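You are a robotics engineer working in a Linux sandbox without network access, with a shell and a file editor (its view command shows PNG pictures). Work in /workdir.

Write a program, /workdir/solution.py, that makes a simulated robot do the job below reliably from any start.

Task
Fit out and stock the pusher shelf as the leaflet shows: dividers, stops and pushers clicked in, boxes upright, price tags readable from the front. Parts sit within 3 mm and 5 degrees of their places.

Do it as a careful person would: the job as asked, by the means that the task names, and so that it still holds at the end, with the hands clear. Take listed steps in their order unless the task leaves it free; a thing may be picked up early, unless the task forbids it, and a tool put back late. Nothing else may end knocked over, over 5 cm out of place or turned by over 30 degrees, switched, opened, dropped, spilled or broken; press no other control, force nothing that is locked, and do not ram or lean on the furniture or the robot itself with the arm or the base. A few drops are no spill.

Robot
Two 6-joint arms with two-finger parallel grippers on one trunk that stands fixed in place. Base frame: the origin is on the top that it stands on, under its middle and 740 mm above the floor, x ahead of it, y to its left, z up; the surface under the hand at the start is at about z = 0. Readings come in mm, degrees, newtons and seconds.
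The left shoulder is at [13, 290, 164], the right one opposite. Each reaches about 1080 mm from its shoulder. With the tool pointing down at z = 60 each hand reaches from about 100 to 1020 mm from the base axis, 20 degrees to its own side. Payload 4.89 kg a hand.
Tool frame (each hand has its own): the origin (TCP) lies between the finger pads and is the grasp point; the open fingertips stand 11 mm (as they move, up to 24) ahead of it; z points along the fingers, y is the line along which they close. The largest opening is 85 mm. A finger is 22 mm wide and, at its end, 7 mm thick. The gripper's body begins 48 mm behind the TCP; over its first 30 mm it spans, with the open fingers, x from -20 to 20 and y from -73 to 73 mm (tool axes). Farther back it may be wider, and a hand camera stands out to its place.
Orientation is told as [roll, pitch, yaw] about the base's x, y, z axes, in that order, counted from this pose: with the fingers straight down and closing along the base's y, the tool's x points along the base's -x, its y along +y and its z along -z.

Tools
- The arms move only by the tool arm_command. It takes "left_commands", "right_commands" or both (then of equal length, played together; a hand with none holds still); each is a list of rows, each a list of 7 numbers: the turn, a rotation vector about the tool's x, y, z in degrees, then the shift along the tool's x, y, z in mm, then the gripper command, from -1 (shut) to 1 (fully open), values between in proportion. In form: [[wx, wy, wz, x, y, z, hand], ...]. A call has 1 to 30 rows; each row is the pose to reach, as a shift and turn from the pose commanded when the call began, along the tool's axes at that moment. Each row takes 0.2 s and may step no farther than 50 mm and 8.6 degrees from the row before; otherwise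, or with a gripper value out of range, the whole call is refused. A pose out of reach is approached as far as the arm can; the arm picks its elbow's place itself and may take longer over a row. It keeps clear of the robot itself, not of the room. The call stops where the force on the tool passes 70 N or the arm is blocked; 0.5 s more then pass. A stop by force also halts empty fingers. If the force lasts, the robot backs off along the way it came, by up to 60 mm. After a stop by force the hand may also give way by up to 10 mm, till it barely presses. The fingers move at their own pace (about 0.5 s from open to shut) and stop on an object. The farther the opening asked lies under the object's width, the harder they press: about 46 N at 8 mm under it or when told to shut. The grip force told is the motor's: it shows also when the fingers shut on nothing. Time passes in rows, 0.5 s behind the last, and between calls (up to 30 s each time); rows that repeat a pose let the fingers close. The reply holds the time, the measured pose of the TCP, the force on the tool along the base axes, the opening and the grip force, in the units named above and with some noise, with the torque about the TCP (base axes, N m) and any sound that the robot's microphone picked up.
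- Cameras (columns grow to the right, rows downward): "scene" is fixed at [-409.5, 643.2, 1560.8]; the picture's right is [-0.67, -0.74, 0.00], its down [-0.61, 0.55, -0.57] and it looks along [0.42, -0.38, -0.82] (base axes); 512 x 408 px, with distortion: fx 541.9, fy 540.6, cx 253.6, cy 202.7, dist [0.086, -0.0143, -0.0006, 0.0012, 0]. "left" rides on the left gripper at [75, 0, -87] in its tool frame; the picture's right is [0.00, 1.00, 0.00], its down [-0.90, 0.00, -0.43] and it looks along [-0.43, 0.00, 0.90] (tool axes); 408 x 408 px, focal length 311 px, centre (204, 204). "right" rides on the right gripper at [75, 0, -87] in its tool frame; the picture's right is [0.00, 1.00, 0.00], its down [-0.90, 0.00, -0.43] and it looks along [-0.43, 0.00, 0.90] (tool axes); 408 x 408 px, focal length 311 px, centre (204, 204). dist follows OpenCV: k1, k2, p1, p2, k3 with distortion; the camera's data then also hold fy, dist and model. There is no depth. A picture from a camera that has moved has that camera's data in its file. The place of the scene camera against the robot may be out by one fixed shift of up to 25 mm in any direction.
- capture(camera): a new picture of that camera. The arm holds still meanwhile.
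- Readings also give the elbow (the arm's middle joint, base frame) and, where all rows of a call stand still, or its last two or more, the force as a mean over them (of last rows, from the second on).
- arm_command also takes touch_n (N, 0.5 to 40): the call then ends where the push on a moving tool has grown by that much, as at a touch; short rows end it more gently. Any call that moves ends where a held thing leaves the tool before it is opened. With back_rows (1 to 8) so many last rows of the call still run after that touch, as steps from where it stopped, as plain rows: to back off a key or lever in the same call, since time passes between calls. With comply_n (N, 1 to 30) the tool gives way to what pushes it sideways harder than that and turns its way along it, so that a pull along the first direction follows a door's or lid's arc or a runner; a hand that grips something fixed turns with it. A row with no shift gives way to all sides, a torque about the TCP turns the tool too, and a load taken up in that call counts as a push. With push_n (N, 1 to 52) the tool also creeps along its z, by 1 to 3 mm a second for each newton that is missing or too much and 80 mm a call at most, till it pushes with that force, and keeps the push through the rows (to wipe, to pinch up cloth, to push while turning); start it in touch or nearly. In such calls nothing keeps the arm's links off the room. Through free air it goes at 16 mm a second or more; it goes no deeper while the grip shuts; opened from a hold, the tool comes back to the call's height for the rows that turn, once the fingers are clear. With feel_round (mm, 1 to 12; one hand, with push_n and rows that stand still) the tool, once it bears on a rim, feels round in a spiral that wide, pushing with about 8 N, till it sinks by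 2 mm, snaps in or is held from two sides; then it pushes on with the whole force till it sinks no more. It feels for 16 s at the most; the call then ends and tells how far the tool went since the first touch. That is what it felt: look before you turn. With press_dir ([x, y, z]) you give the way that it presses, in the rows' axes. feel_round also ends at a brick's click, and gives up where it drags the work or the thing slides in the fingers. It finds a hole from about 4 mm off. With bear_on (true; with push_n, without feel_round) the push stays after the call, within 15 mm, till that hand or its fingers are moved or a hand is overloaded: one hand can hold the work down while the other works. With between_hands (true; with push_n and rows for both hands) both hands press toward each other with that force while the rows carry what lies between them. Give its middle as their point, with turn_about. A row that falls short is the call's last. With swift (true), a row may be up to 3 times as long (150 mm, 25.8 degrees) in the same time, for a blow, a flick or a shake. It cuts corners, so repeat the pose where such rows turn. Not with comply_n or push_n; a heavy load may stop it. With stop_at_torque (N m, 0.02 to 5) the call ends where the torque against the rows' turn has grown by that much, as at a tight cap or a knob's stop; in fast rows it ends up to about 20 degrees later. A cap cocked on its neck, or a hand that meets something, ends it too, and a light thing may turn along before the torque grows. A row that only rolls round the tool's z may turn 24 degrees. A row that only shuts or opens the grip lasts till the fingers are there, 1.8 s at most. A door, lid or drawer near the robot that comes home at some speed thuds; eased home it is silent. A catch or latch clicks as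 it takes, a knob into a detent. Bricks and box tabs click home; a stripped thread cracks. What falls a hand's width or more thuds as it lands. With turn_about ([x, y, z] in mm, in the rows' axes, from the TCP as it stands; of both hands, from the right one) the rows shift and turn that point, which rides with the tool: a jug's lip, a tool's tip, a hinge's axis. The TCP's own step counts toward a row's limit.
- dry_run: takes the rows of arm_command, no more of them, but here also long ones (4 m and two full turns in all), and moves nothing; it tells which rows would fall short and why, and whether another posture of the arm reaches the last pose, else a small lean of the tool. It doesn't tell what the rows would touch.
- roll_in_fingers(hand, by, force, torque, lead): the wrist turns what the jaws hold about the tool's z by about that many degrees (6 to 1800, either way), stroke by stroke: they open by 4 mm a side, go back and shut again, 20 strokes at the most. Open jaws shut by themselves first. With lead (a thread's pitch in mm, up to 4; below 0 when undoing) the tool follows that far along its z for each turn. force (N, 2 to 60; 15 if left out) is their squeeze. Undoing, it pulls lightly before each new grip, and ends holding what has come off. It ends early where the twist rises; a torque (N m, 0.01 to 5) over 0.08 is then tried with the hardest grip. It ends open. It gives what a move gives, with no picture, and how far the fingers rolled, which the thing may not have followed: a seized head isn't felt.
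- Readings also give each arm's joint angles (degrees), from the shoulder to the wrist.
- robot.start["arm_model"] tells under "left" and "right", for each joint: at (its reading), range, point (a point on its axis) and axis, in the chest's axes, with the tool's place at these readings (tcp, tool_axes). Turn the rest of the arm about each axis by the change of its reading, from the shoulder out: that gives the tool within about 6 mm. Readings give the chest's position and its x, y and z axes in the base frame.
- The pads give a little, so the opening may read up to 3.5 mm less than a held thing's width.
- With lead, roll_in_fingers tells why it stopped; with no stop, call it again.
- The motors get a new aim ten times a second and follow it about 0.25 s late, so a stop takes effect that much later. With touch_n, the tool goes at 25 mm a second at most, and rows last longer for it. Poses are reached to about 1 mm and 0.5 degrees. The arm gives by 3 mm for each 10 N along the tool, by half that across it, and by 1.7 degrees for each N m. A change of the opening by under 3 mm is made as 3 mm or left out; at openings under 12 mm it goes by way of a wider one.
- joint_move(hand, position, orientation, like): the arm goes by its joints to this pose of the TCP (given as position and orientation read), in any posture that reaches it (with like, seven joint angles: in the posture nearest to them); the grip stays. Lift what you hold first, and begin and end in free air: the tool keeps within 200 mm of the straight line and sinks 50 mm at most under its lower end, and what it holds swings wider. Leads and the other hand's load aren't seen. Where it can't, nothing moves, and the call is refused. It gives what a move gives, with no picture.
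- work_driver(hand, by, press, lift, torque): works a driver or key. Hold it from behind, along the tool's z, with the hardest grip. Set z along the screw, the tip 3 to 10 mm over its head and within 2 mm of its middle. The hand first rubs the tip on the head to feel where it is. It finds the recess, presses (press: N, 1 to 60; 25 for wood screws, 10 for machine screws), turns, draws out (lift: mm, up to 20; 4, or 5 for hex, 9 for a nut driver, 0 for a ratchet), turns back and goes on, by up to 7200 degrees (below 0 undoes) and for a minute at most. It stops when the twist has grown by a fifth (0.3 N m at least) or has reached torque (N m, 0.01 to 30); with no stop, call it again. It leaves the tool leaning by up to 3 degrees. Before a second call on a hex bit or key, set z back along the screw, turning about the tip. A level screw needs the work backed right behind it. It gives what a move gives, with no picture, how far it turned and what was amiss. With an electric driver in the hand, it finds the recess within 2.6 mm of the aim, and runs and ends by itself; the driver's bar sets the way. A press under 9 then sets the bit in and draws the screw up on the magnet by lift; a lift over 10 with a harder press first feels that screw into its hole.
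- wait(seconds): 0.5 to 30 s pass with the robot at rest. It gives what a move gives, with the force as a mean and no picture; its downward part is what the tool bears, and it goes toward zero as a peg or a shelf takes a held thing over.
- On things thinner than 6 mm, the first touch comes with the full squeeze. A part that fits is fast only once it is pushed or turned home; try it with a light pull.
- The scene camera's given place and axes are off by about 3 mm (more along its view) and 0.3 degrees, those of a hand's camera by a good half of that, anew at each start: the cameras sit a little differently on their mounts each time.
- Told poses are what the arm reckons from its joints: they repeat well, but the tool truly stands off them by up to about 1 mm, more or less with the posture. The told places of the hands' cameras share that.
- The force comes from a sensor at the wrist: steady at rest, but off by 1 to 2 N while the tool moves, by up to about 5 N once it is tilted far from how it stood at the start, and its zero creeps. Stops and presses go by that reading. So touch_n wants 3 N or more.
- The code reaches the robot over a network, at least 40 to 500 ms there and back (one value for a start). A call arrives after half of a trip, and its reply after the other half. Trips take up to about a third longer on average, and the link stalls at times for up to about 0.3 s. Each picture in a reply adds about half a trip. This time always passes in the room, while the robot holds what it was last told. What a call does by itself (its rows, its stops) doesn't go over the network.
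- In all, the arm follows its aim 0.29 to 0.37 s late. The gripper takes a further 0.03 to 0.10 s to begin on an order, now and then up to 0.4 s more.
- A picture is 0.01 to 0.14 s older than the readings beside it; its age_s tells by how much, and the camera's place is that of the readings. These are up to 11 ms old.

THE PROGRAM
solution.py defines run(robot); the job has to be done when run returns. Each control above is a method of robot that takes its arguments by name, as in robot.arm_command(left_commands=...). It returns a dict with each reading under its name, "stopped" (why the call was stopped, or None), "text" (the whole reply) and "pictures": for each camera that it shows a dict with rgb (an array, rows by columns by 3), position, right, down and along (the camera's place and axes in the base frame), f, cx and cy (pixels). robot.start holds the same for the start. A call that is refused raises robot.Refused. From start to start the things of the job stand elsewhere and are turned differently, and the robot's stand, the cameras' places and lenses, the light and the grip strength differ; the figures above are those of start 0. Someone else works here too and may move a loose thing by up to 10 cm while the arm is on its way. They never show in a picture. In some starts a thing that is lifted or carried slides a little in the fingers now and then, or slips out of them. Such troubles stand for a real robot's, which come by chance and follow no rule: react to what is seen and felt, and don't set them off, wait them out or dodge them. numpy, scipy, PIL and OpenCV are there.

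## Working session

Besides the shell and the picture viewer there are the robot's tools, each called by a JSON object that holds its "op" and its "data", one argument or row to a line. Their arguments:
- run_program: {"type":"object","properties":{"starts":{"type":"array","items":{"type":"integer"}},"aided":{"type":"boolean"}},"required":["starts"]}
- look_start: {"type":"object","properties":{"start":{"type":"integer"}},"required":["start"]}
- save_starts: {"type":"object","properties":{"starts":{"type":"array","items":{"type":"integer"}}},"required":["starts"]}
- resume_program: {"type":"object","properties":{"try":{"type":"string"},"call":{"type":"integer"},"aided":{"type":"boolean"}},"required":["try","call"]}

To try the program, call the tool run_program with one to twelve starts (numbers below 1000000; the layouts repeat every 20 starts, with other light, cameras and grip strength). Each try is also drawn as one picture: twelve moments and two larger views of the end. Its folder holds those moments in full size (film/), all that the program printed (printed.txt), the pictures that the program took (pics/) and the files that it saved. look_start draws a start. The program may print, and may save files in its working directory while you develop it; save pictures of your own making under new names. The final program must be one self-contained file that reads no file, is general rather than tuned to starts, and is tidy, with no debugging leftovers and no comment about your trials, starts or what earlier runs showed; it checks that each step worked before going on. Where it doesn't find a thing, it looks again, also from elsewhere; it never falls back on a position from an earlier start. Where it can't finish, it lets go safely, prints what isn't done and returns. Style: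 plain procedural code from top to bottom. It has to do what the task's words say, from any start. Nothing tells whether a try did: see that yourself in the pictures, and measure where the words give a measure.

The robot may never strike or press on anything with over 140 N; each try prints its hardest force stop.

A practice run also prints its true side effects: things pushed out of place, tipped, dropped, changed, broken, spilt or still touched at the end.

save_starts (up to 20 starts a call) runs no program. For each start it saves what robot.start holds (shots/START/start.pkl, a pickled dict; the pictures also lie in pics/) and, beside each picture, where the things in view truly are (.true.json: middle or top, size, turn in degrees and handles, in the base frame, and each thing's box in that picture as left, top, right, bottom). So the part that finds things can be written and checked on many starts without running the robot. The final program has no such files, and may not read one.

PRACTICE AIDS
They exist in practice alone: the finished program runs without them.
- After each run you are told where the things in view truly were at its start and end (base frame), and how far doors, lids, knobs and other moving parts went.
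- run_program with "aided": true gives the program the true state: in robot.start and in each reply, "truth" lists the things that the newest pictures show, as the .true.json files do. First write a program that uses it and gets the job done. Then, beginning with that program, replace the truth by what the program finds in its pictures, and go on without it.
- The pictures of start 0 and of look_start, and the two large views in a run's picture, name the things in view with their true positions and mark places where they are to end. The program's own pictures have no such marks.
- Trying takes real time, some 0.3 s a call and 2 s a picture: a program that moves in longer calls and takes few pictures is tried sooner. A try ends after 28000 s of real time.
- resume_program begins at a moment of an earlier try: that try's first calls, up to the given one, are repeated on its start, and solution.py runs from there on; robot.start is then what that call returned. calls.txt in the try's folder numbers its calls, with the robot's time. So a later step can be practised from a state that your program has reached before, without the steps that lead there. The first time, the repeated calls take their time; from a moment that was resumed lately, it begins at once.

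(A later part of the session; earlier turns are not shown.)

```bash
cd /workdir; ls; wc -l src/*.py dev/*.py; cat src/a_geometry.py src/b_shapes.py
```

```text
data
dev
montage.py
pics
runs
shots
solution.py
src
start0
view
   109 src/a_geometry.py
   110 src/b_shapes.py
    63 src/c_parts.py
   437 src/d_vision.py
   250 src/e_motion.py
   219 src/f_plan.py
   395 src/g_job.py
    37 dev/base0.py
     4 dev/build.py
     6 dev/ed.py
    14 dev/fit0.py
   106 dev/k0.py
     8 dev/lg.py
    19 dev/lib.py
    25 dev/m0.py
    10 dev/pk.py
    23 dev/sh.py
     6 dev/sv.py
     9 dev/t1.py
    16 dev/t10.py
    49 dev/t11.py
    13 dev/t12.py
    19 dev/t13.py
    26 dev/t14.py
    27 dev/t15.py
    54 dev/t2.py
    11 dev/t3.py
    39 dev/t4.py
    16 dev/t5.py
    24 dev/t6.py
    16 dev/t7.py
    21 dev/t8.py
    17 dev/t9.py
    31 dev/x_box.py
    65 dev/x_log.py
    18 dev/x_profile.py
    10 dev/x_survey.py
  2322 total
import functools
import heapq
import itertools

import cv2
import numpy as np
from scipy.optimize import least_squares
from scipy.spatial import ConvexHull, cKDTree
from scipy.spatial.transform import Rotation

HANDS = ("left", "right")
SIDE = {"left": 1.0, "right": -1.0}
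UP = np.array([0.0, 0.0, 1.0])
inv = np.linalg.inv
norm = np.linalg.norm


def frame(position=(0, 0, 0), turn=(0, 0, 0)):
    """A pose from a position and a rotation vector."""
    pose = np.eye(4)
    pose[:3, :3] = Rotation.from_rotvec(np.array(turn, float), degrees=True).as_matrix()
    pose[:3, 3] = position
    return pose


def turn_of(pose):
    return Rotation.from_matrix(pose[:3, :3]).as_rotvec(degrees=True)


def apply(pose, points):
    return np.asarray(points, float) @ pose[:3, :3].T + pose[:3, 3]


def unit(vector):
    return vector / np.maximum(norm(vector, axis=-1, keepdims=True), 1e-9)


def between(a, b, share):
    pose = a @ frame(turn=share * turn_of(inv(a) @ b))
    pose[:3, 3] = a[:3, 3] + share * (b[:3, 3] - a[:3, 3])
    return pose


def gap(a, b):
    return norm(a[:3, 3] - b[:3, 3]), norm(turn_of(inv(a) @ b))


TOOL_DOWN = frame(turn=(0, 180, 0))
CAMERA_MOUNT = frame((75, 0, -87), (0, -25.5, 0)) @ frame(turn=(0, 0, 90))
ARM_BASE = np.array([60.0, 420.0, 164.0])
UPPER_ARM, FOREARM, WRIST_ASIDE, WRIST_LINK, WRIST_TO_TCP = 425.0, 392.0, 134.0, 100.0, 242.0
JOINT_RANGE = np.array([[-165, 165], [-90, 107], [12, 161], [-60, 268], [15, 165], [-171, 171]])


def mirror(hand):
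    return np.diag([1.0, -SIDE[hand], 1.0, 1.0])


def arm_chain(hand, joints):
    """The tool's pose and the arm's corner points for six joint angles."""
    pan, lift, elbow, pitch, swing, roll = joints
    base = frame(ARM_BASE * (1, -1, 1), (0, 0, pan))
    upper = base @ frame(turn=(0, lift, 0))
    fore = upper @ frame((0, 0, UPPER_ARM), (0, elbow, 0))
    wrist = fore @ frame((0, WRIST_ASIDE, FOREARM), (0, -pitch, 0))
    head = wrist @ frame((WRIST_LINK, 0, 0), (90 - swing, 0, 0))
    tool = head @ frame((0, 0, -WRIST_TO_TCP), (0, 0, -roll)) @ TOOL_DOWN
    flip = mirror(hand)
    return [flip @ link @ flip for link in (base, upper, fore, wrist, head, tool)]


def arm_joints(hand, tool):
    """The joint angles that give this tool pose with the elbow up, or None."""
    tool = mirror(hand) @ tool @ mirror(hand)
    head = tool[:3, 3] - WRIST_TO_TCP * tool[:3, 2] - ARM_BASE * (1, -1, 1)
    if np.hypot(*head[:2]) < WRIST_ASIDE + 15:
        return None
    pan = np.arctan2(head[1], head[0]) - np.arcsin(WRIST_ASIDE / np.hypot(*head[:2]))
    out, aside = np.array([np.cos(pan), np.sin(pan), 0]), np.array([-np.sin(pan), np.cos(pan), 0])
    link = unit(np.cross(tool[:3, 2], aside))
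    wrist = head - WRIST_LINK * link
    reach = np.hypot(wrist @ out, wrist[2])
    bend = (reach ** 2 - UPPER_ARM ** 2 - FOREARM ** 2) / (2 * UPPER_ARM * FOREARM)
    if abs(bend) > 1:
        return None
    elbow = np.arccos(bend)
    lift = np.arctan2(wrist @ out, wrist[2]) - np.arctan2(FOREARM * np.sin(elbow), UPPER_ARM + FOREARM * bend)
    pitch = lift + elbow + np.arctan2(link[2], link @ out)
    swing = np.arccos(tool[:3, 2] @ aside)
    roll = np.arctan2(link @ tool[:3, 1], -link @ tool[:3, 0])
    joints = np.degrees([pan, lift, elbow, pitch, swing, roll])
    joints[3] = (joints[3] + 76) % 360 - 76
    inside = (joints > JOINT_RANGE[:, 0]) & (joints < JOINT_RANGE[:, 1])
    return joints if inside.all() else None


def tool_pose(reply, hand):
    pose = frame(reply[hand + "_position"])
    pose[:3, :3] = Rotation.from_euler("xyz", reply[hand + "_orientation"], degrees=True).as_matrix()
    return pose @ TOOL_DOWN


def camera_over(position, target, heading):
    """The tool pose that puts the hand camera at position, aimed at target, the fingers toward heading."""
    along = unit(np.subtract(target, position).astype(float))
    right = unit(np.cross(frame(turn=(0, 0, heading))[:3, 0], along))
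    camera = frame(position)
    camera[:3, :3] = np.column_stack([right, np.cross(along, right), along])
    return camera @ inv(CAMERA_MOUNT)


# ---------------------------------------------------------------- shapes

def solid(corners):
    """A convex body: its corners, its face planes and its sharp edges."""
    corners = np.array(corners, float)
    hull = ConvexHull(corners)
    edges = []
    for face, others in enumerate(hull.neighbors):
        for other in others[others > face]:
            if hull.equations[face, :3] @ hull.equations[other, :3] < 0.999:
                ends = corners[np.intersect1d(hull.simplices[face], hull.simplices[other])]
                edges.append([*ends, hull.equations[face, :3], hull.equations[other, :3]])
    return {"corners": corners, "planes": np.unique(hull.equations.round(4) + 0.0, axis=0), "edges": np.array(edges),
            "faces": corners[hull.simplices]}


def block(xs, ys, zs):
    return solid(list(itertools.product(xs, ys, zs)))


def prism(outline, axis, ends):
    return solid([np.insert(np.array(point, float), axis, end) for point in outline for end in ends])


def ring(centre, radius, count=12):
    angles = np.arange(count) * 2 * np.pi / count
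    return np.column_stack([np.cos(angles), np.sin(angles)]) * radius + centre


def blade(half, low, high, radius):
    """The outline of a plate whose upper corners are rounded."""
    arc = ring((half - radius, high - radius), radius, 16)[:5]
    return [(side * x, z) for x, z in [(half, low), *arc] for side in (-1, 1)]


def skin(solids, step):
    """Points that cover the surfaces of these bodies, about one step apart."""
    points = []
    for a, b, c in np.concatenate([body["faces"] for body in solids]):
        count = int(max(norm(b - a), norm(c - a), norm(c - b)) / step * 1.5) + 1
        i, j = np.triu_indices(count + 1)
        points.append(a + np.outer(i / count, b - a) + np.outer(1 - j / count, c - a))
    points = np.concatenate(points)
    return points[np.unique(np.round(points / step), axis=0, return_index=True)[1]]


def depth_in(solids, points):
    """How deep each point lies in the bodies; outside, about minus its distance."""
    return -np.min([(points @ body["planes"][:, :3].T + body["planes"][:, 3]).max(-1) for body in solids], axis=0)


def outline_marks(solids, step):
    """Points along the sharp edges, each with the edge's direction and the normals of its two faces."""
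    marks = []
    for start, end, first, second in np.concatenate([body["edges"] for body in solids]):
        count = max(1, round(norm(end - start) / step))
        marks += [[start + (end - start) * (k + 0.5) / count, unit(end - start), first, second] for k in range(count)]
    return np.array(marks)


def fingertip(opening):
    """The finger's knuckle (y, z) and the z of its tip in the tool frame."""
    y = opening / 2 + 7.5
    z = np.sqrt(57.5 ** 2 - (y - 13.2) ** 2) - 77.5
    return np.array([y, z]), z + 44.5


@functools.cache
def hand_shape(opening):
    """The bodies of a hand in its tool frame, and points on them."""
    knuckle, tip = fingertip(opening)
    swing = 0.695 - np.arcsin((knuckle[0] - 13.2) / 57.5)
    heel, crank = knuckle + (18, -6.5), np.array([30.6 + 32 * np.cos(swing), 32 * np.sin(swing) - 84])
    pad = opening / 2
    back = [(pad + 7, tip - 2.5), (pad + 10.2, tip - 6), (pad + 12, tip - 10), (pad + 14.2, tip - 20),
            (pad + 14.2, knuckle[1]), (pad + 7, knuckle[1])]
    fingers, links = [], []
    for side in ((1, 1), (-1, 1)):
        fingers += [block((-11, 11), (side[0] * pad, side[0] * (pad + 7.5)), (tip - 38, tip)), prism(np.multiply(back, side), 0, (-8.5, 8.5))]
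        for a, b, half in ((knuckle, heel, 14), (knuckle, (13.2, -77.5), 19.5), (heel, crank, 14), (crank, (30.6, -84), 6)):
            links.append(prism(np.vstack([ring(a, 6.8, 8), ring(b, 6.8, 8)]) * side, 0, (-half, half)))
    body = [prism([(-16, -48), (16, -48), (-43, -80), (43, -80), (-36, -102), (36, -102)], 0, (-16, 16)),
            prism(ring((0, 0), 39), 2, (-100, -200)), block((-56, -30), (-17, 17), (-123, -82)),
            prism([(36, -126), (36, -114), (64, -93), (89, -82), (99, -107)], 1, (-16, 16))]
    return {"seen": fingers + links + body[:1], "points": np.vstack([skin(fingers, 2.5), skin(links, 5), skin(body, 7)])}


def arm_capsules(hand, joints):
    """An arm as capsules (start, end, radius), from its base to the gripper's body."""
    base, upper, fore, wrist, head, tool = arm_chain(hand, joints)
    inward = -SIDE[hand] * base[:3, 1]
    shoulder, elbow = base[:3, 3], fore[:3, 3]
    return [(shoulder * (1, 1, 0), shoulder, 68), (shoulder, shoulder + 138 * inward, 62),
            (shoulder + 138 * inward, elbow + 138 * inward, 54), (elbow + 138 * inward, elbow, 60),
            (elbow, wrist[:3, 3] - WRIST_ASIDE * inward, 42), (wrist[:3, 3] - (WRIST_ASIDE + 15) * inward, wrist[:3, 3], 42),
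            (apply(wrist, (-20, 0, 0)), head[:3, 3], 42), (apply(tool, (0, 0, -265)), apply(tool, (0, 0, -100)), 42)]


POST = (np.array([0.0, 0.0, 0.0]), np.array([0.0, 0.0, 150.0]), 50)


def room_to(capsules, points):
    """The smallest distance from the points to the capsules."""
    room = np.inf
    for start, end, radius in capsules:
        share = np.clip((points - start) @ (end - start) / ((end - start) @ (end - start)), 0, 1)
        room = min(room, norm(points - start - np.outer(share, end - start), axis=1).min() - radius)
    return room
```

```bash
cd /workdir; cat src/c_parts.py src/d_vision.py
```

```text
# ---------------------------------------------------------------- the job's things
# A part's frame lies in the middle of its underside, with x toward the back of the shelf once it is in place.

UNKNOWN, TABLE, WHITE, BLACK, RED, ORANGE, GREEN, BLUE, MIXED = range(9)
COLOUR_NAMES = {WHITE: "white", BLACK: "black", RED: "red", ORANGE: "orange", GREEN: "green", BLUE: "blue"}


def resting(solids, down):
    """The pose in which a part rests on z = 0 with about this side down."""
    planes = ConvexHull(np.vstack([body["corners"] for body in solids])).equations
    plane = planes[np.argmax(planes[:, :3] @ down)]
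    return frame((0, 0, -plane[3]), Rotation.align_vectors([-UP], [plane[:3]])[0].as_rotvec(degrees=True))


def part(solids, downs, alike, twins, grips):
    """downs: the sides it can rest on. alike: half turns that keep its shape. twins: those that change nothing at all."""
    points = skin(solids, 1.5)
    probes, apart = [], np.full(len(points), np.inf)
    while len(probes) < 50:
        probes.append(points[apart.argmax()])
        apart = np.minimum(apart, norm(points - probes[-1], axis=1))
    middle = (points.min(0) + points.max(0)) / 2
    turns = {name: frame(middle) @ frame(turn=180 * axis) @ frame(-middle) for name, axis in zip("xyz", np.eye(3))}
    return {"solids": solids, "points": points, "probes": np.array(probes), "marks": outline_marks(solids, 3),
            "middle": middle, "rests": [resting(solids, down) for down in downs], "grips": grips,
            "alike": [np.eye(4)] + [turns[name] for name in alike], "twins": [np.eye(4)] + [turns[name] for name in twins]}


# A grip is the axis along which the fingers close, the width there, and the points that may lie on the pads' middle line.
PARTS = {
    "divider": part([block((-80, 80), (-8, 8), (0, 7)), prism(blade(79.5, 7, 54, 13.5), 1, (-1.5, 1.5))],
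                    [(0, 0, -1), (0, 1, 0.14)], "z", "z",
                    [(1, 3, [(x, 0, 44) for x in (0, -25, 25)]),
                     (2, 7, [(x, y, 3.5) for x in (-55, 55) for y in (-4.5, 4.5)])]),
    "stop": part([block((-8, 8), (-23, 23), (0, 7)), prism(blade(23, 7, 36, 6), 0, (-2.1, 2.1))],
                 [(0, 0, -1), (1, 0, 0.2), (0, 1, 0)], "z", "z",
                 [(0, 4.2, [(0, 0, 25)]), (1, 46, [(0, 0, 10), (0, 0, 15)])]),
    "pusher": part([block((-18, -14.5), (-21.7, 21.7), (6, 66)), block((-14.5, 18), (-19, 19), (6, 10)),
                    block((-18, 18), (11.7, 16.5), (0, 6)), block((-18, 18), (-16.5, -11.7), (0, 6)),
                    prism(ring((-2, 21.7), 12), 1, (-9, 9))],
                   [(0, 0, -1), (-1, 0, 0), (0.12, 1, 0), (0.12, -1, 0), (0.87, 0, 0.5)], "", "",
                   [(1, 18, [(-2, 0, 22), (2, 0, 22), (0, 0, 27)]), (0, 3.5, [(-16.25, 0, 55)]),
                    (1, 43.4, [(-16, 0, 50), (-16, 0, 25)]), (1, 38, [(6, 0, 8)])]),
    "tag": part([block((-15, 15), (-26, 26), (0, 16))], [(0, 0, -1), (1, 0, 0), (0, 1, 0)], "xyz", "",
                [(0, 30, [(0, 0, 11)]), (1, 52, [(0, 0, 11)])]),
    "box": part([block((-15, 15), (-28, 28), (0, 90))], [(0, 0, -1), (1, 0, 0), (0, 1, 0)], "xyz", "z",
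                [(1, 56, [(0, 0, 80), (0, 0, 60)]), (0, 30, [(0, 0, 80), (0, 0, 60)])]),
}
STOCK = ([("box", colour, 2) for colour in (RED, BLUE, GREEN)] + [("tag", colour, 1) for colour in (RED, BLUE, GREEN)]
         + [("stop", ORANGE, 3), ("pusher", BLACK, 3), ("divider", WHITE, 4)])

# The shelf's frame lies in the middle of its top, with x toward its back.
SHELF_TOP, POCKET_DEPTH, LANES, LANE_WALLS = 28.0, 6.0, (72.0, 0.0, -72.0), (108.0, 36.0, -36.0, -108.0)
SHELF = [block((-114, 114), (-126, 126), (-SHELF_TOP, 0)), block((12, 35), (-148, 148), (-SHELF_TOP, -19))]
POCKETS = ([(26, wall, 80.4, 8.4) for wall in LANE_WALLS] + [(-46, lane, 8.4, 23.4) for lane in LANES]
           + [(-91, lane, 15.4, 26.4) for lane in LANES] + [(47, lane + side, 18.4, 2.9) for lane in LANES for side in (-14, 14)])
LEAFLET = [prism([(-97, 0), (97, 0), (38, 265)], 1, (-210, 210))]

# All that the program knows while it runs. What it hasn't found yet stands nowhere.
NOWHERE = frame((5000, 0, 0))
world = {}


# ---------------------------------------------------------------- pictures

GRID_CORNER, GRID_STEP, GRID_SIZE, LEVELS = np.array([-40.0, -760.0]), 4.0, (205, 380), np.arange(0.0, 127.0, 6.0)


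def camera_of(view):
    return world["offset"][view["hand"]] @ view["told"] @ world["mount"][view["hand"]]


def tool_in(view):
    return world["offset"][view["hand"]] @ view["told"] @ inv(CAMERA_MOUNT)


def project(view, points, camera=None):
    local = apply(inv(camera_of(view) if camera is None else camera), points)
    return local[..., :2] / np.maximum(local[..., 2:], 5) * view["focal"] + view["centre"]


def sample(image, pixels, smooth=False):
    pixels = np.asarray(pixels, np.float32)
    rows = pixels.reshape(len(pixels), -1, 2)
    values = cv2.remap(image, rows, None, cv2.INTER_CUBIC if smooth else cv2.INTER_NEAREST)
    return values.reshape(pixels.shape[:-1] + image.shape[2:])


def cover(view, pose, solids, grow=0):
    """The pixels that these bodies cover, as a mask."""
    mask = np.zeros(view["rgb"].shape[:2], np.uint8)
    camera = camera_of(view)
    for body in solids:
        pixels = np.clip(project(view, apply(pose, body["corners"]), camera), -4000, 4000)
        cv2.fillConvexPoly(mask, cv2.convexHull(np.round(pixels * 8).astype(np.int32)), 1, shift=3)
    kernel = np.ones((2 * abs(grow) + 1,) * 2, np.uint8)
    return (cv2.dilate(mask, kernel) if grow >= 0 else cv2.erode(mask, kernel)) > 0


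def cover_of(view, thing, grow=0):
    return cover(view, thing["pose"], PARTS[thing["kind"]]["solids"], grow)


def robot_cover(view, reply):
    """The pixels in which the robot itself may show."""
    height, width = view["rgb"].shape[:2]
    pixels = np.dstack(np.meshgrid(np.arange(1.5, width, 4), np.arange(1.5, height, 4)))
    rays = unit(np.dstack([(pixels - view["centre"]) / view["focal"], np.ones(pixels.shape[:2])]))
    capsules = [POST]
    for hand in HANDS:
        arm = arm_capsules(hand, np.delete(reply[hand + "_joint angles"], 2))
        other_hand = [(*apply(tool_pose(reply, hand), [(0, 0, -100), (0, 0, -40)]), 90)]
        capsules += arm[:5] if hand == view["hand"] else arm + other_hand
    hidden = np.zeros(rays.shape[:2], bool)
    for start, end, radius in capsules if view["hand"] not in world["held"] else ():
        centres = apply(inv(view["told"]), np.linspace(start, end, int(norm(end - start) / 25) + 2))
        along = rays @ centres.T
        hidden |= ((along > 0) & ((centres ** 2).sum(1) - along ** 2 < (radius + 12) ** 2)).any(-1)
    hidden = cv2.resize(hidden.astype(np.uint8), (width, height), interpolation=cv2.INTER_NEAREST) > 0
    fingers = hand_shape(round(reply[view["hand"] + "_opening"]))["seen"]
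    return hidden | cover(view, tool_in(view), fingers, 5)


def view_from(hand, picture, reply):
    told = frame(picture["position"])
    told[:3, :3] = Rotation.from_matrix(np.column_stack([picture["right"], picture["down"], picture["along"]])).as_matrix()
    view = {"hand": hand, "told": told, "focal": picture["f"], "centre": np.array([picture["cx"], picture["cy"]]) - 0.5,
            "rgb": np.asarray(picture["rgb"])}
    view["robot"] = robot_cover(view, reply)
    return view


def flatten(view, image, z):
    """The image laid on the table's grid, as if all that it shows lay at height z."""
    to_camera = inv(camera_of(view))[:3] @ np.array(
        [[0, GRID_STEP, GRID_CORNER[0]], [GRID_STEP, 0, GRID_CORNER[1]], [0, 0, z], [0, 0, 1]])
    lens = np.array([[view["focal"], 0, view["centre"][0]], [0, view["focal"], view["centre"][1]], [0, 0, 1]])
    flat = cv2.warpPerspective(image.astype(np.float32), lens @ to_camera, GRID_SIZE[::-1], flags=cv2.WARP_INVERSE_MAP | 1)
    return flat * (to_camera[2, 0] * np.arange(GRID_SIZE[1]) + to_camera[2, 1] * np.arange(GRID_SIZE[0])[:, None] > -to_camera[2, 2])


def table_spots(view):
    """Where each pixel's ray meets z = 0."""
    height, width = view["rgb"].shape[:2]
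    camera = camera_of(view)
    pixels = np.dstack(np.meshgrid(np.arange(width), np.arange(height)))
    rays = np.dstack([(pixels - view["centre"]) / view["focal"], np.ones((height, width))]) @ camera[:3, :3].T
    return camera[:2, 3] - rays[..., :2] * camera[2, 3] / np.minimum(rays[..., 2:], -0.01)


def learn_table_colour(hand, views):
    """Colours are judged against the table, which is what most of these pictures show."""
    pixels = []
    for view in views:
        x, y = table_spots(view).transpose(2, 0, 1)
        pixels.append(view["rgb"][~view["robot"] & (x > 0) & (x < 500) & (abs(y) < 540)])
    logs = np.log(np.vstack(pixels)[::7] + 8.0)
    tint = logs[:, [0, 2]] - logs[:, 1:2]
    centre = np.median(tint, axis=0)
    for width in (0.12, 0.08, 0.06, 0.06):
        near = norm(tint - centre, axis=1) < width
        centre = tint[near].mean(0)
    world["table colour"][hand] = np.median(logs[near], axis=0)


def read_colours(view):
    """Name each pixel's colour, and keep an image in which edges of hue and of brightness count alike."""
    table = world["table colour"][view["hand"]]
    rgb = cv2.GaussianBlur(view["rgb"].astype(np.float32), (0, 0), 0.7) + 8
    red, green, blue = (np.log(rgb) - table).transpose(2, 0, 1)
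    warm, cold = red - green - 0.11, blue - green - 0.12
    hue, strength = np.degrees(np.arctan2(cold, warm)), np.hypot(warm, cold)
    grey = 1 + (0.11 * warm + 0.12 * cold) / 0.0265
    label = np.where(grey > 0.42 + 0.4 * np.clip(green, -0.3, 0.3), WHITE, TABLE).astype(np.uint8)
    label[green < 0.37 * np.clip(grey, -1, 0.9) - 0.65] = BLACK
    label[(strength > 0.26) & (hue > -45) & (hue < 30)] = RED
    label[(strength > 0.3) & (hue > -93) & (hue <= -45)] = ORANGE
    label[(strength > 0.45) & (hue > -150) & (hue <= -93)] = GREEN
    label[(strength > 0.2) & ((hue > 100) | (hue < -170))] = BLUE
    bare = cv2.morphologyEx(np.uint8((label == TABLE) & (strength < 0.33)), cv2.MORPH_OPEN, np.ones((5, 5), np.uint8))
    label[(label == TABLE) & (bare == 0)] = MIXED
    label[view["robot"]] = UNKNOWN
    if "table" in world:
        on_table = sample(world["table"], ((table_spots(view) - GRID_CORNER) / GRID_STEP)[..., ::-1]) > 0
        label[~on_table & np.isin(label, (TABLE, WHITE, BLACK, MIXED))] = UNKNOWN
    level = (rgb / np.exp(table)).astype(np.float32)
    view["label"], view["shades"] = label, level @ np.float32([[0.3, 1.5, 0], [0.5, -1.5, -1.5], [0.2, 0, 1.5]])


def seen_as_table(views, z):
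    return np.max([flatten(view, cv2.erode(np.uint8(view["label"] == TABLE), None), z) for view in views], axis=0)


def learn_table_outline(views):
    bare = cv2.morphologyEx(np.uint8(seen_as_table(views, 0) > 0.5), cv2.MORPH_OPEN, np.ones((5, 5), np.uint8))
    _, regions, stats, _ = cv2.connectedComponentsWithStats(bare)
    wide = np.flatnonzero(stats[1:, cv2.CC_STAT_AREA] > 0.1 * stats[1:, cv2.CC_STAT_AREA].max()) + 1
    world["table"] = cv2.fillConvexPoly(np.zeros_like(bare), cv2.convexHull(cv2.findNonZero(np.uint8(np.isin(regions, wide)))), 1)
    for view in views:
        read_colours(view)


def sweep(volume, cells, points):
    """The mean of a volume over the points, for each of the cells taken as their origin."""
    steps = np.round(points / (GRID_STEP, GRID_STEP, LEVELS[1])).astype(int)
    rows = np.clip(cells[:, :1] + steps[:, 0], 0, GRID_SIZE[0] - 1)
    columns = np.clip(cells[:, 1:] + steps[:, 1], 0, GRID_SIZE[1] - 1)
    return volume[np.clip(steps[:, 2], 0, len(volume) - 1), rows, columns].mean(1)


def cells_within(low, high):
    low, high = ((np.array(corner) - GRID_CORNER) // GRID_STEP for corner in (low, high))
    return np.array(list(itertools.product(range(int(low[0]), int(high[0])), range(int(low[1]), int(high[1])))))


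# ---------------------------------------------------------------- shelf and leaflet

def rectangle_rim(x, y, half_x, half_y, step):
    """Points round a level rectangle, and the inward direction at each."""
    points, inward = [], []
    for axis, half, length in ((0, half_x, half_y), (1, half_y, half_x)):
        along = np.linspace(-length, length, int(2 * length / step) + 3)[1:-1]
        for side in (-1, 1):
            points += [np.insert([t, 0], axis, side * half) + (x, y, 0) for t in along]
            inward += [-side * np.eye(3)[axis]] * len(along)
    return np.array(points), np.array(inward)


def find_footprint(views, half, z, low, high):
    """The pose of the rectangle of this size that has bare table round it and none in it."""
    bare = seen_as_table(views, z)[None]
    rim, inward = rectangle_rim(0, 0, *half, 14)
    outer = np.vstack([rim - 5 * inward, rim - 10 * inward])
    inner = np.vstack([rim + 2 * inward, rim + 8 * inward, rim / 2])
    cells, best = cells_within(low, high), (-np.inf,)
    for yaw in np.arange(-30, 30.1, 1.5):
        turn = frame(turn=(0, 0, yaw))
        scores = sweep(bare, cells, apply(turn, outer)) - 3 * sweep(bare, cells, apply(turn, inner))
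        best = max(best, (scores.max(), yaw, *(cells[scores.argmax()] * GRID_STEP + GRID_CORNER)))
    return frame((*best[2:], z), (0, 0, best[1])) if best[0] > 0.15 else None


def peak(values, offsets, weights):
    """For each row, the offset of its best local top, to a fraction of a step, and that top's height."""
    before, here, after = values[:, :-2], values[:, 1:-1], values[:, 2:]
    ranks = np.where((here >= before) & (here > after), here * weights[..., 1:-1], 0)
    rows, top = np.arange(len(values)), ranks.argmax(1)
    a, b, c = before[rows, top], here[rows, top], after[rows, top]
    fraction = np.clip(0.5 * (a - c) / np.minimum(a - 2 * b + c, -1e-6), -1, 1)
    return offsets[top + 1] + fraction * (offsets[1] - offsets[0]), ranks[rows, top]


def across(view, points, tangents, outward):
    """The pixels of edge points and the unit vectors that cross the edge there toward outward."""
    pixels = project(view, points)
    normals = unit((project(view, points + 0.1 * tangents) - pixels)[:, ::-1] * (1, -1))
    return pixels, normals * np.sign(((project(view, points + 0.1 * outward) - pixels) * normals).sum(1))[:, None]


def fit_shelf(hand, views, shelf):
    """Fit the shelf's pose and the camera's seat on the hand to the pockets' rims. Tells the share that matched."""
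    rims = [rectangle_rim(*pocket, 5) for pocket in POCKETS]
    points, inward = (np.vstack(column) for column in zip(*rims))
    narrow = np.concatenate([[pocket[3] < 5] * len(rim[0]) for pocket, rim in zip(POCKETS, rims)])

    def misses(change):
        pose, mount = shelf @ frame(change[:3], (0, 0, change[3])), frame(change[4:7], change[7:])
        return np.concatenate([((project(view, apply(pose, spots), view["told"] @ mount) - pixels) * normals).sum(1)
                               for view, spots, pixels, normals in matches] + [change[2:3] * 6, change[4:7] * (0.5, 0.5, 0.1), change[7:] * 5])

    change = np.zeros(10)
    for reach in (7, 5, 4, 3, 2, 2, 1.5):
        pose, world["mount"][hand] = shelf @ frame(change[:3], (0, 0, change[3])), frame(change[4:7], change[7:])
        matches, expected = [], 1
        for view in views:
            rim, into = apply(pose, points), inward @ pose[:3, :3].T
            pixels, normals = across(view, rim, np.cross(into, UP), into)
            wall = ((project(view, rim - 5 * UP) - pixels) * normals).sum(1)
            offsets = np.arange(-reach - 0.75, reach + 0.8, 0.25)
            light = sample(view["shades"][..., 0], pixels[:, None] + normals[:, None] * offsets[:, None], True)
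            rise = (light[:, 4:] - light[:, :-4]) * np.where((wall > 0) | narrow, -1, 1)[:, None]
            shift, height = peak(rise, offsets[2:-2], np.ones(len(offsets) - 4))
            usable = ((wall > 3) | (wall < -1)) & (sample(view["label"], pixels[:, None] + [(-7, -7), (7, 7)]) != UNKNOWN).all(1)
            good = usable & (height > 0.03)
            matches.append((view, points[good], (pixels + normals * shift[:, None])[good], normals[good]))
            expected += usable.sum()
        result = least_squares(misses, change, loss="soft_l1", f_scale=0.3)
        change = result.x
    world["mount"][hand] = frame(change[4:7], change[7:])
    return shelf @ frame(change[:3], (0, 0, change[3])), np.sum(abs(result.fun[:-7]) < 0.6) / expected


def read_lane_colours(view):
    """The goods' colours from left to right in the leaflet's view from above, or None."""
    across_face, up_face = np.meshgrid(np.arange(-75.0, -205.0, -1), np.arange(10.0, 95.0))
    face = np.dstack([-97 + up_face * 0.454, across_face, up_face * 0.891])
    label = sample(view["label"], project(view, apply(world["leaflet"], face)))
    places = {colour: np.nonzero(label == colour)[1] for colour in (RED, BLUE, GREEN)}
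    if min(len(found) for found in places.values()) < 40:
        return None
    order = sorted(places, key=lambda colour: np.median(places[colour]))
    steps = np.diff([np.median(places[colour]) for colour in order])
    return order if 0.6 < steps[0] / max(steps[1], 1) < 1.6 else None


# ---------------------------------------------------------------- parts

def middle_of(thing):
    return apply(thing["pose"], PARTS[thing["kind"]]["middle"])


def shows(view, thing):
    """Whether a fair part of the thing lies in the picture and isn't behind the robot."""
    probes = apply(thing["pose"], PARTS[thing["kind"]]["probes"])
    return np.mean(sample(view["label"], project(view, probes)) != UNKNOWN) > 0.3


def outline_matches(view, thing, reach):
    """Match the thing's outline to edges at which its colour ends.

    Gives the matched points of the part, their pixels and edge normals, and how many could have matched.
    """
    marks, pose, colour = PARTS[thing["kind"]]["marks"], thing["pose"], thing["colour"]
    facing = np.einsum("nkd,nd->nk", marks[:, 2:], apply(inv(pose), camera_of(view)[:3, 3]) - marks[:, 0]) > 0
    marks = marks[facing[:, 0] != facing[:, 1]]
    turned = marks @ pose[:3, :3].T
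    pixels, normals = across(view, turned[:, 0] + pose[:3, 3], turned[:, 1], turned[:, 2] + turned[:, 3])
    offsets = np.arange(-reach - 2.5, reach + 2.6, 0.5)
    lines = pixels[:, None] + normals[:, None] * offsets[:, None]
    labels = sample(view["label"], lines)
    outer = sample(np.uint8(cover_of(view, thing)), pixels + 1.8 * normals) == 0
    usable = outer & (labels != UNKNOWN).all(1)
    shades = sample(view["shades"], lines, True)
    slope = norm(shades[:, 5:-3] - shades[:, 3:-5], axis=2)
    own, table = np.float32(labels == colour), np.float32(labels == TABLE)
    ending = np.clip(own[:, :-8] + own[:, 1:-7] - own[:, 8:] - own[:, 7:-1], 0, 1)
    ending = np.maximum(ending, table[:, 8:] * (0.8 - 0.5 * table[:, :-8]))
    shift, height = peak(np.sqrt(np.maximum(slope - 0.02, 0)), offsets[4:-4], ending / (1 + (offsets[4:-4] / reach) ** 2))
    good = usable & (height > 0.04)
    clear = usable & (good | np.isin(labels[:, len(offsets) // 2 + 5], (TABLE, colour)))
    return marks[good, 0], (pixels + normals * shift[:, None])[good], normals[good], clear.sum()


def fit(thing, views, free=(0, 1, 5), reaches=(8, 6, 4, 3, 2), axes=None):
    """A copy of the thing, moved along the free axes (x, y, z, then the turns) till its outline matches the views."""
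    thing, free = dict(thing), list(free)
    views = [view for view in views if shows(view, thing)]
    thing["matched"], thing["support"] = 0, 0.0
    for reach in reaches if views else ():
        matches = [(view, *outline_matches(view, thing, reach)) for view in views]
        anchor = frame(middle_of(thing))
        anchor[:3, :3] = np.eye(3) if axes is None else axes[:3, :3]

        def moved(change):
            full = np.zeros(6)
            full[free] = change
            return anchor @ frame(full[:3], full[3:]) @ inv(anchor) @ thing["pose"]

        def misses(change):
            pose = moved(change)
            return np.concatenate([((project(view, apply(pose, points)) - pixels) * normals).sum(1)
                                   for view, points, pixels, normals, _ in matches])

        start = misses(np.zeros(len(free)))
        slopes = np.column_stack([misses(step * 0.1) - start for step in np.eye(len(free))]) / 0.1
        change = np.zeros(len(free))
        for scale in (reach, reach / 2, reach / 4, reach / 4):
            weighted = slopes.T / (1 + ((start + slopes @ change) / scale) ** 2)
            change = -np.linalg.solve(weighted @ slopes + 0.05 * np.eye(len(free)), weighted @ start)
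        thing["pose"] = moved(change)
        thing["matched"] = int(np.sum(abs(start + slopes @ change) < 1.2))
        thing["support"] = thing["matched"] / max(sum(match[-1] for match in matches), 12)
    return thing


def explained(view, things):
    mask = np.zeros(view["label"].shape, bool)
    for thing in things:
        mask |= cover_of(view, thing, 2)
    return mask


def evidence(view, colour, things):
    """Per pixel: for a new thing of this colour (1), against it (-2) or neither, and whether the pixel counts."""
    label = view["label"]
    counts = (label != UNKNOWN) & ~explained(view, things) & ~cover(view, world["leaflet"], LEAFLET, 6)
    own = label == colour
    if colour in (WHITE, BLACK):
        shelf = cover(view, world["shelf"], SHELF, 2)
        own &= ~shelf if colour == WHITE else ~shelf | (cv2.morphologyEx(np.uint8(own), cv2.MORPH_OPEN, np.ones((7, 7))) > 0)
    return counts * (own - 2.0 * (label == TABLE)), counts


def worth(thing, views, clues):
    """The area of its colour that the thing would explain, less the table it would hide, summed over the views."""
    total = 0.0
    for view, (clue, _) in zip(views, clues):
        scale = norm(middle_of(thing) - view["told"][:3, 3]) / view["focal"]
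        total += clue[cover_of(view, thing)].sum() * scale ** 2
    return total


def agreement(thing, views):
    """The shares of the thing's picture that have its colour and that show the table."""
    shiny = PARTS["pusher"]["solids"][-1:] if thing["kind"] == "pusher" else []
    labels = np.concatenate([view["label"][cover_of(view, thing, -1) & ~cover(view, thing["pose"], shiny)] for view in views])
    labels = labels[labels != UNKNOWN]
    return (np.mean(labels == thing["colour"]), np.mean(labels == TABLE)) if len(labels) > 60 else (0.0, 0.0)


def convincing(thing, views):
    own, table = agreement(thing, views)
    return thing["matched"] >= 15 and thing["support"] > 0.6 and own > 0.15 and table < 0.15


def guesses(kind, colour, views, clues):
    """The resting poses that best fill the space that the colour's patches leave for such a part."""
    volume = np.array([sum(flatten(view, clue, z) for view, (clue, _) in zip(views, clues))
                       / (0.5 + sum(flatten(view, counts, z) for view, (_, counts) in zip(views, clues))) for z in LEVELS])
    volume = np.array([(cv2.dilate(level, None) * 2 + level) / 3 for level in volume], np.float32)
    likely = cv2.dilate(np.uint8(volume[1:7].max(0) > 0.3), np.ones((5, 5), np.uint8)) & world.get("table", 1)
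    cells = np.argwhere(likely)
    spots = cells * GRID_STEP + GRID_CORNER
    on_shelf = (abs(apply(inv(world["shelf"]), np.pad(spots, ((0, 0), (0, 1))))[:, :2]) < (114, 126)).all(1)
    shape, found = PARTS[kind], []
    for rest, (base, chosen) in itertools.product(shape["rests"], ((0, ~on_shelf), (SHELF_TOP, on_shelf))):
        if not chosen.any():
            continue
        rest = frame((0, 0, base) - apply(rest, shape["middle"]) * (1, 1, 0)) @ rest
        turns = [frame(turn=(0, 0, yaw)) @ rest for yaw in range(0, 360, 4 if kind == "divider" else 10)]
        scores = np.array([sweep(volume, cells[chosen], apply(turn, shape["probes"])) for turn in turns])
        for _ in range(12):
            turn, cell = np.unravel_index(scores.argmax(), scores.shape)
            if scores[turn, cell] < 0.12:
                break
            found.append((scores[turn, cell], frame((*spots[chosen][cell], 0)) @ turns[turn]))
            apart = np.abs((np.arange(len(turns)) - turn) * 360 / len(turns))
            alike = np.minimum(apart, 360 - apart) < 35 if kind == "pusher" else np.minimum(apart % 180, -apart % 180) < 35
            if kind in ("divider", "stop") and rest[2, 2] < 0.9:
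                alike = np.minimum(apart, 360 - apart) < 35
            scores[np.ix_(alike, norm(spots[chosen] - spots[chosen][cell], axis=1) < (30 if kind == "divider" else 18))] = -1
    found.sort(key=lambda entry: -entry[0])
    return [{"kind": kind, "colour": colour, "pose": pose, "placed": False} for _, pose in found]


def missing(kind, colour):
    count = next(count for *sort, count in STOCK if sort == [kind, colour])
    return count - sum((thing["kind"], thing["colour"]) == (kind, colour) for thing in world["things"] + list(world["held"].values()))


def search(views, stock=STOCK):
    """Add to the known things those missing ones that the views show."""
    for kind, colour, _ in stock:
        wanted = None
        while 0 < missing(kind, colour) != wanted:
            wanted = missing(kind, colour)
            clues = [evidence(view, colour, world["things"]) for view in views]
            fitted = [fit(guess, views) for guess in guesses(kind, colour, views, clues)[:10 + 8 * wanted]]
            fitted = [(thing, worth(thing, views, clues)) for thing in fitted if convincing(thing, views)]
            for thing, value in sorted(fitted, key=lambda entry: -entry[1] * entry[0]["support"] ** 2):
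                if missing(kind, colour) and worth(thing, views, clues) > max(0.6 * value, 100):
                    world["things"].append(thing)
                    clues = [evidence(view, colour, world["things"]) for view in views]


def face_reading(thing, pose, view):
    """How much a view speaks for a tag's label or a box's stripe lying as it would in this pose."""
    tag = thing["kind"] == "tag"
    xs, ys = np.arange(-9.5, 9.6, 0.5) * (1 if tag else 0.15), np.arange(-20.0, 20.1, 0.5)
    height, score = 2 * PARTS[thing["kind"]]["middle"][2], 0.0
    for z, sign in ((height, 1), (0, -1)):
        points = apply(pose, np.dstack([*np.meshgrid(xs, ys, indexing="ij"), np.full((len(xs), len(ys)), z)]))
        sight = camera_of(view)[:3, 3] - points.mean((0, 1))
        facing = sign * unit(sight) @ pose[:3, 2]
        pixels = project(view, points)
        label = sample(view["label"], pixels)
        others = explained(view, [other for other in world["things"] if other is not thing and
                                  norm(middle_of(other) - view["told"][:3, 3]) < norm(sight)])
        if facing < 0.2 or (label == UNKNOWN).any() or sample(np.uint8(others), pixels).any():
            continue
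        weight = facing * (200 / norm(sight)) ** 2
        pale = np.mean(label != thing["colour"])
        score += weight * sign * (2 * pale - 1)
        if tag and sign > 0 and pale > 0.6:
            light = sample(view["shades"][..., 0], pixels, True)
            ink = np.clip(1 - light / np.percentile(light, 90), 0, 1) ** 2 + 1e-6
            name_line, price = (np.average(xs, weights=ink[:, columns].sum(1)) for columns in (abs(ys) > 13, abs(ys) < 11))
            score += weight * np.clip((name_line - price) / 6, -1, 1)
    return score


def orient(thing, views):
    """Of the poses in which a tag or a box has the same outline, choose the one that its print shows."""
    shape = PARTS[thing["kind"]]
    if len(shape["alike"]) > len(shape["twins"]):
        poses = [thing["pose"] @ turn for turn in shape["alike"]]
        scores = [sum(face_reading(thing, pose, view) for view in views) + 0.05 * (k == 0) for k, pose in enumerate(poses)]
        thing["pose"] = poses[np.argmax(scores)]
```

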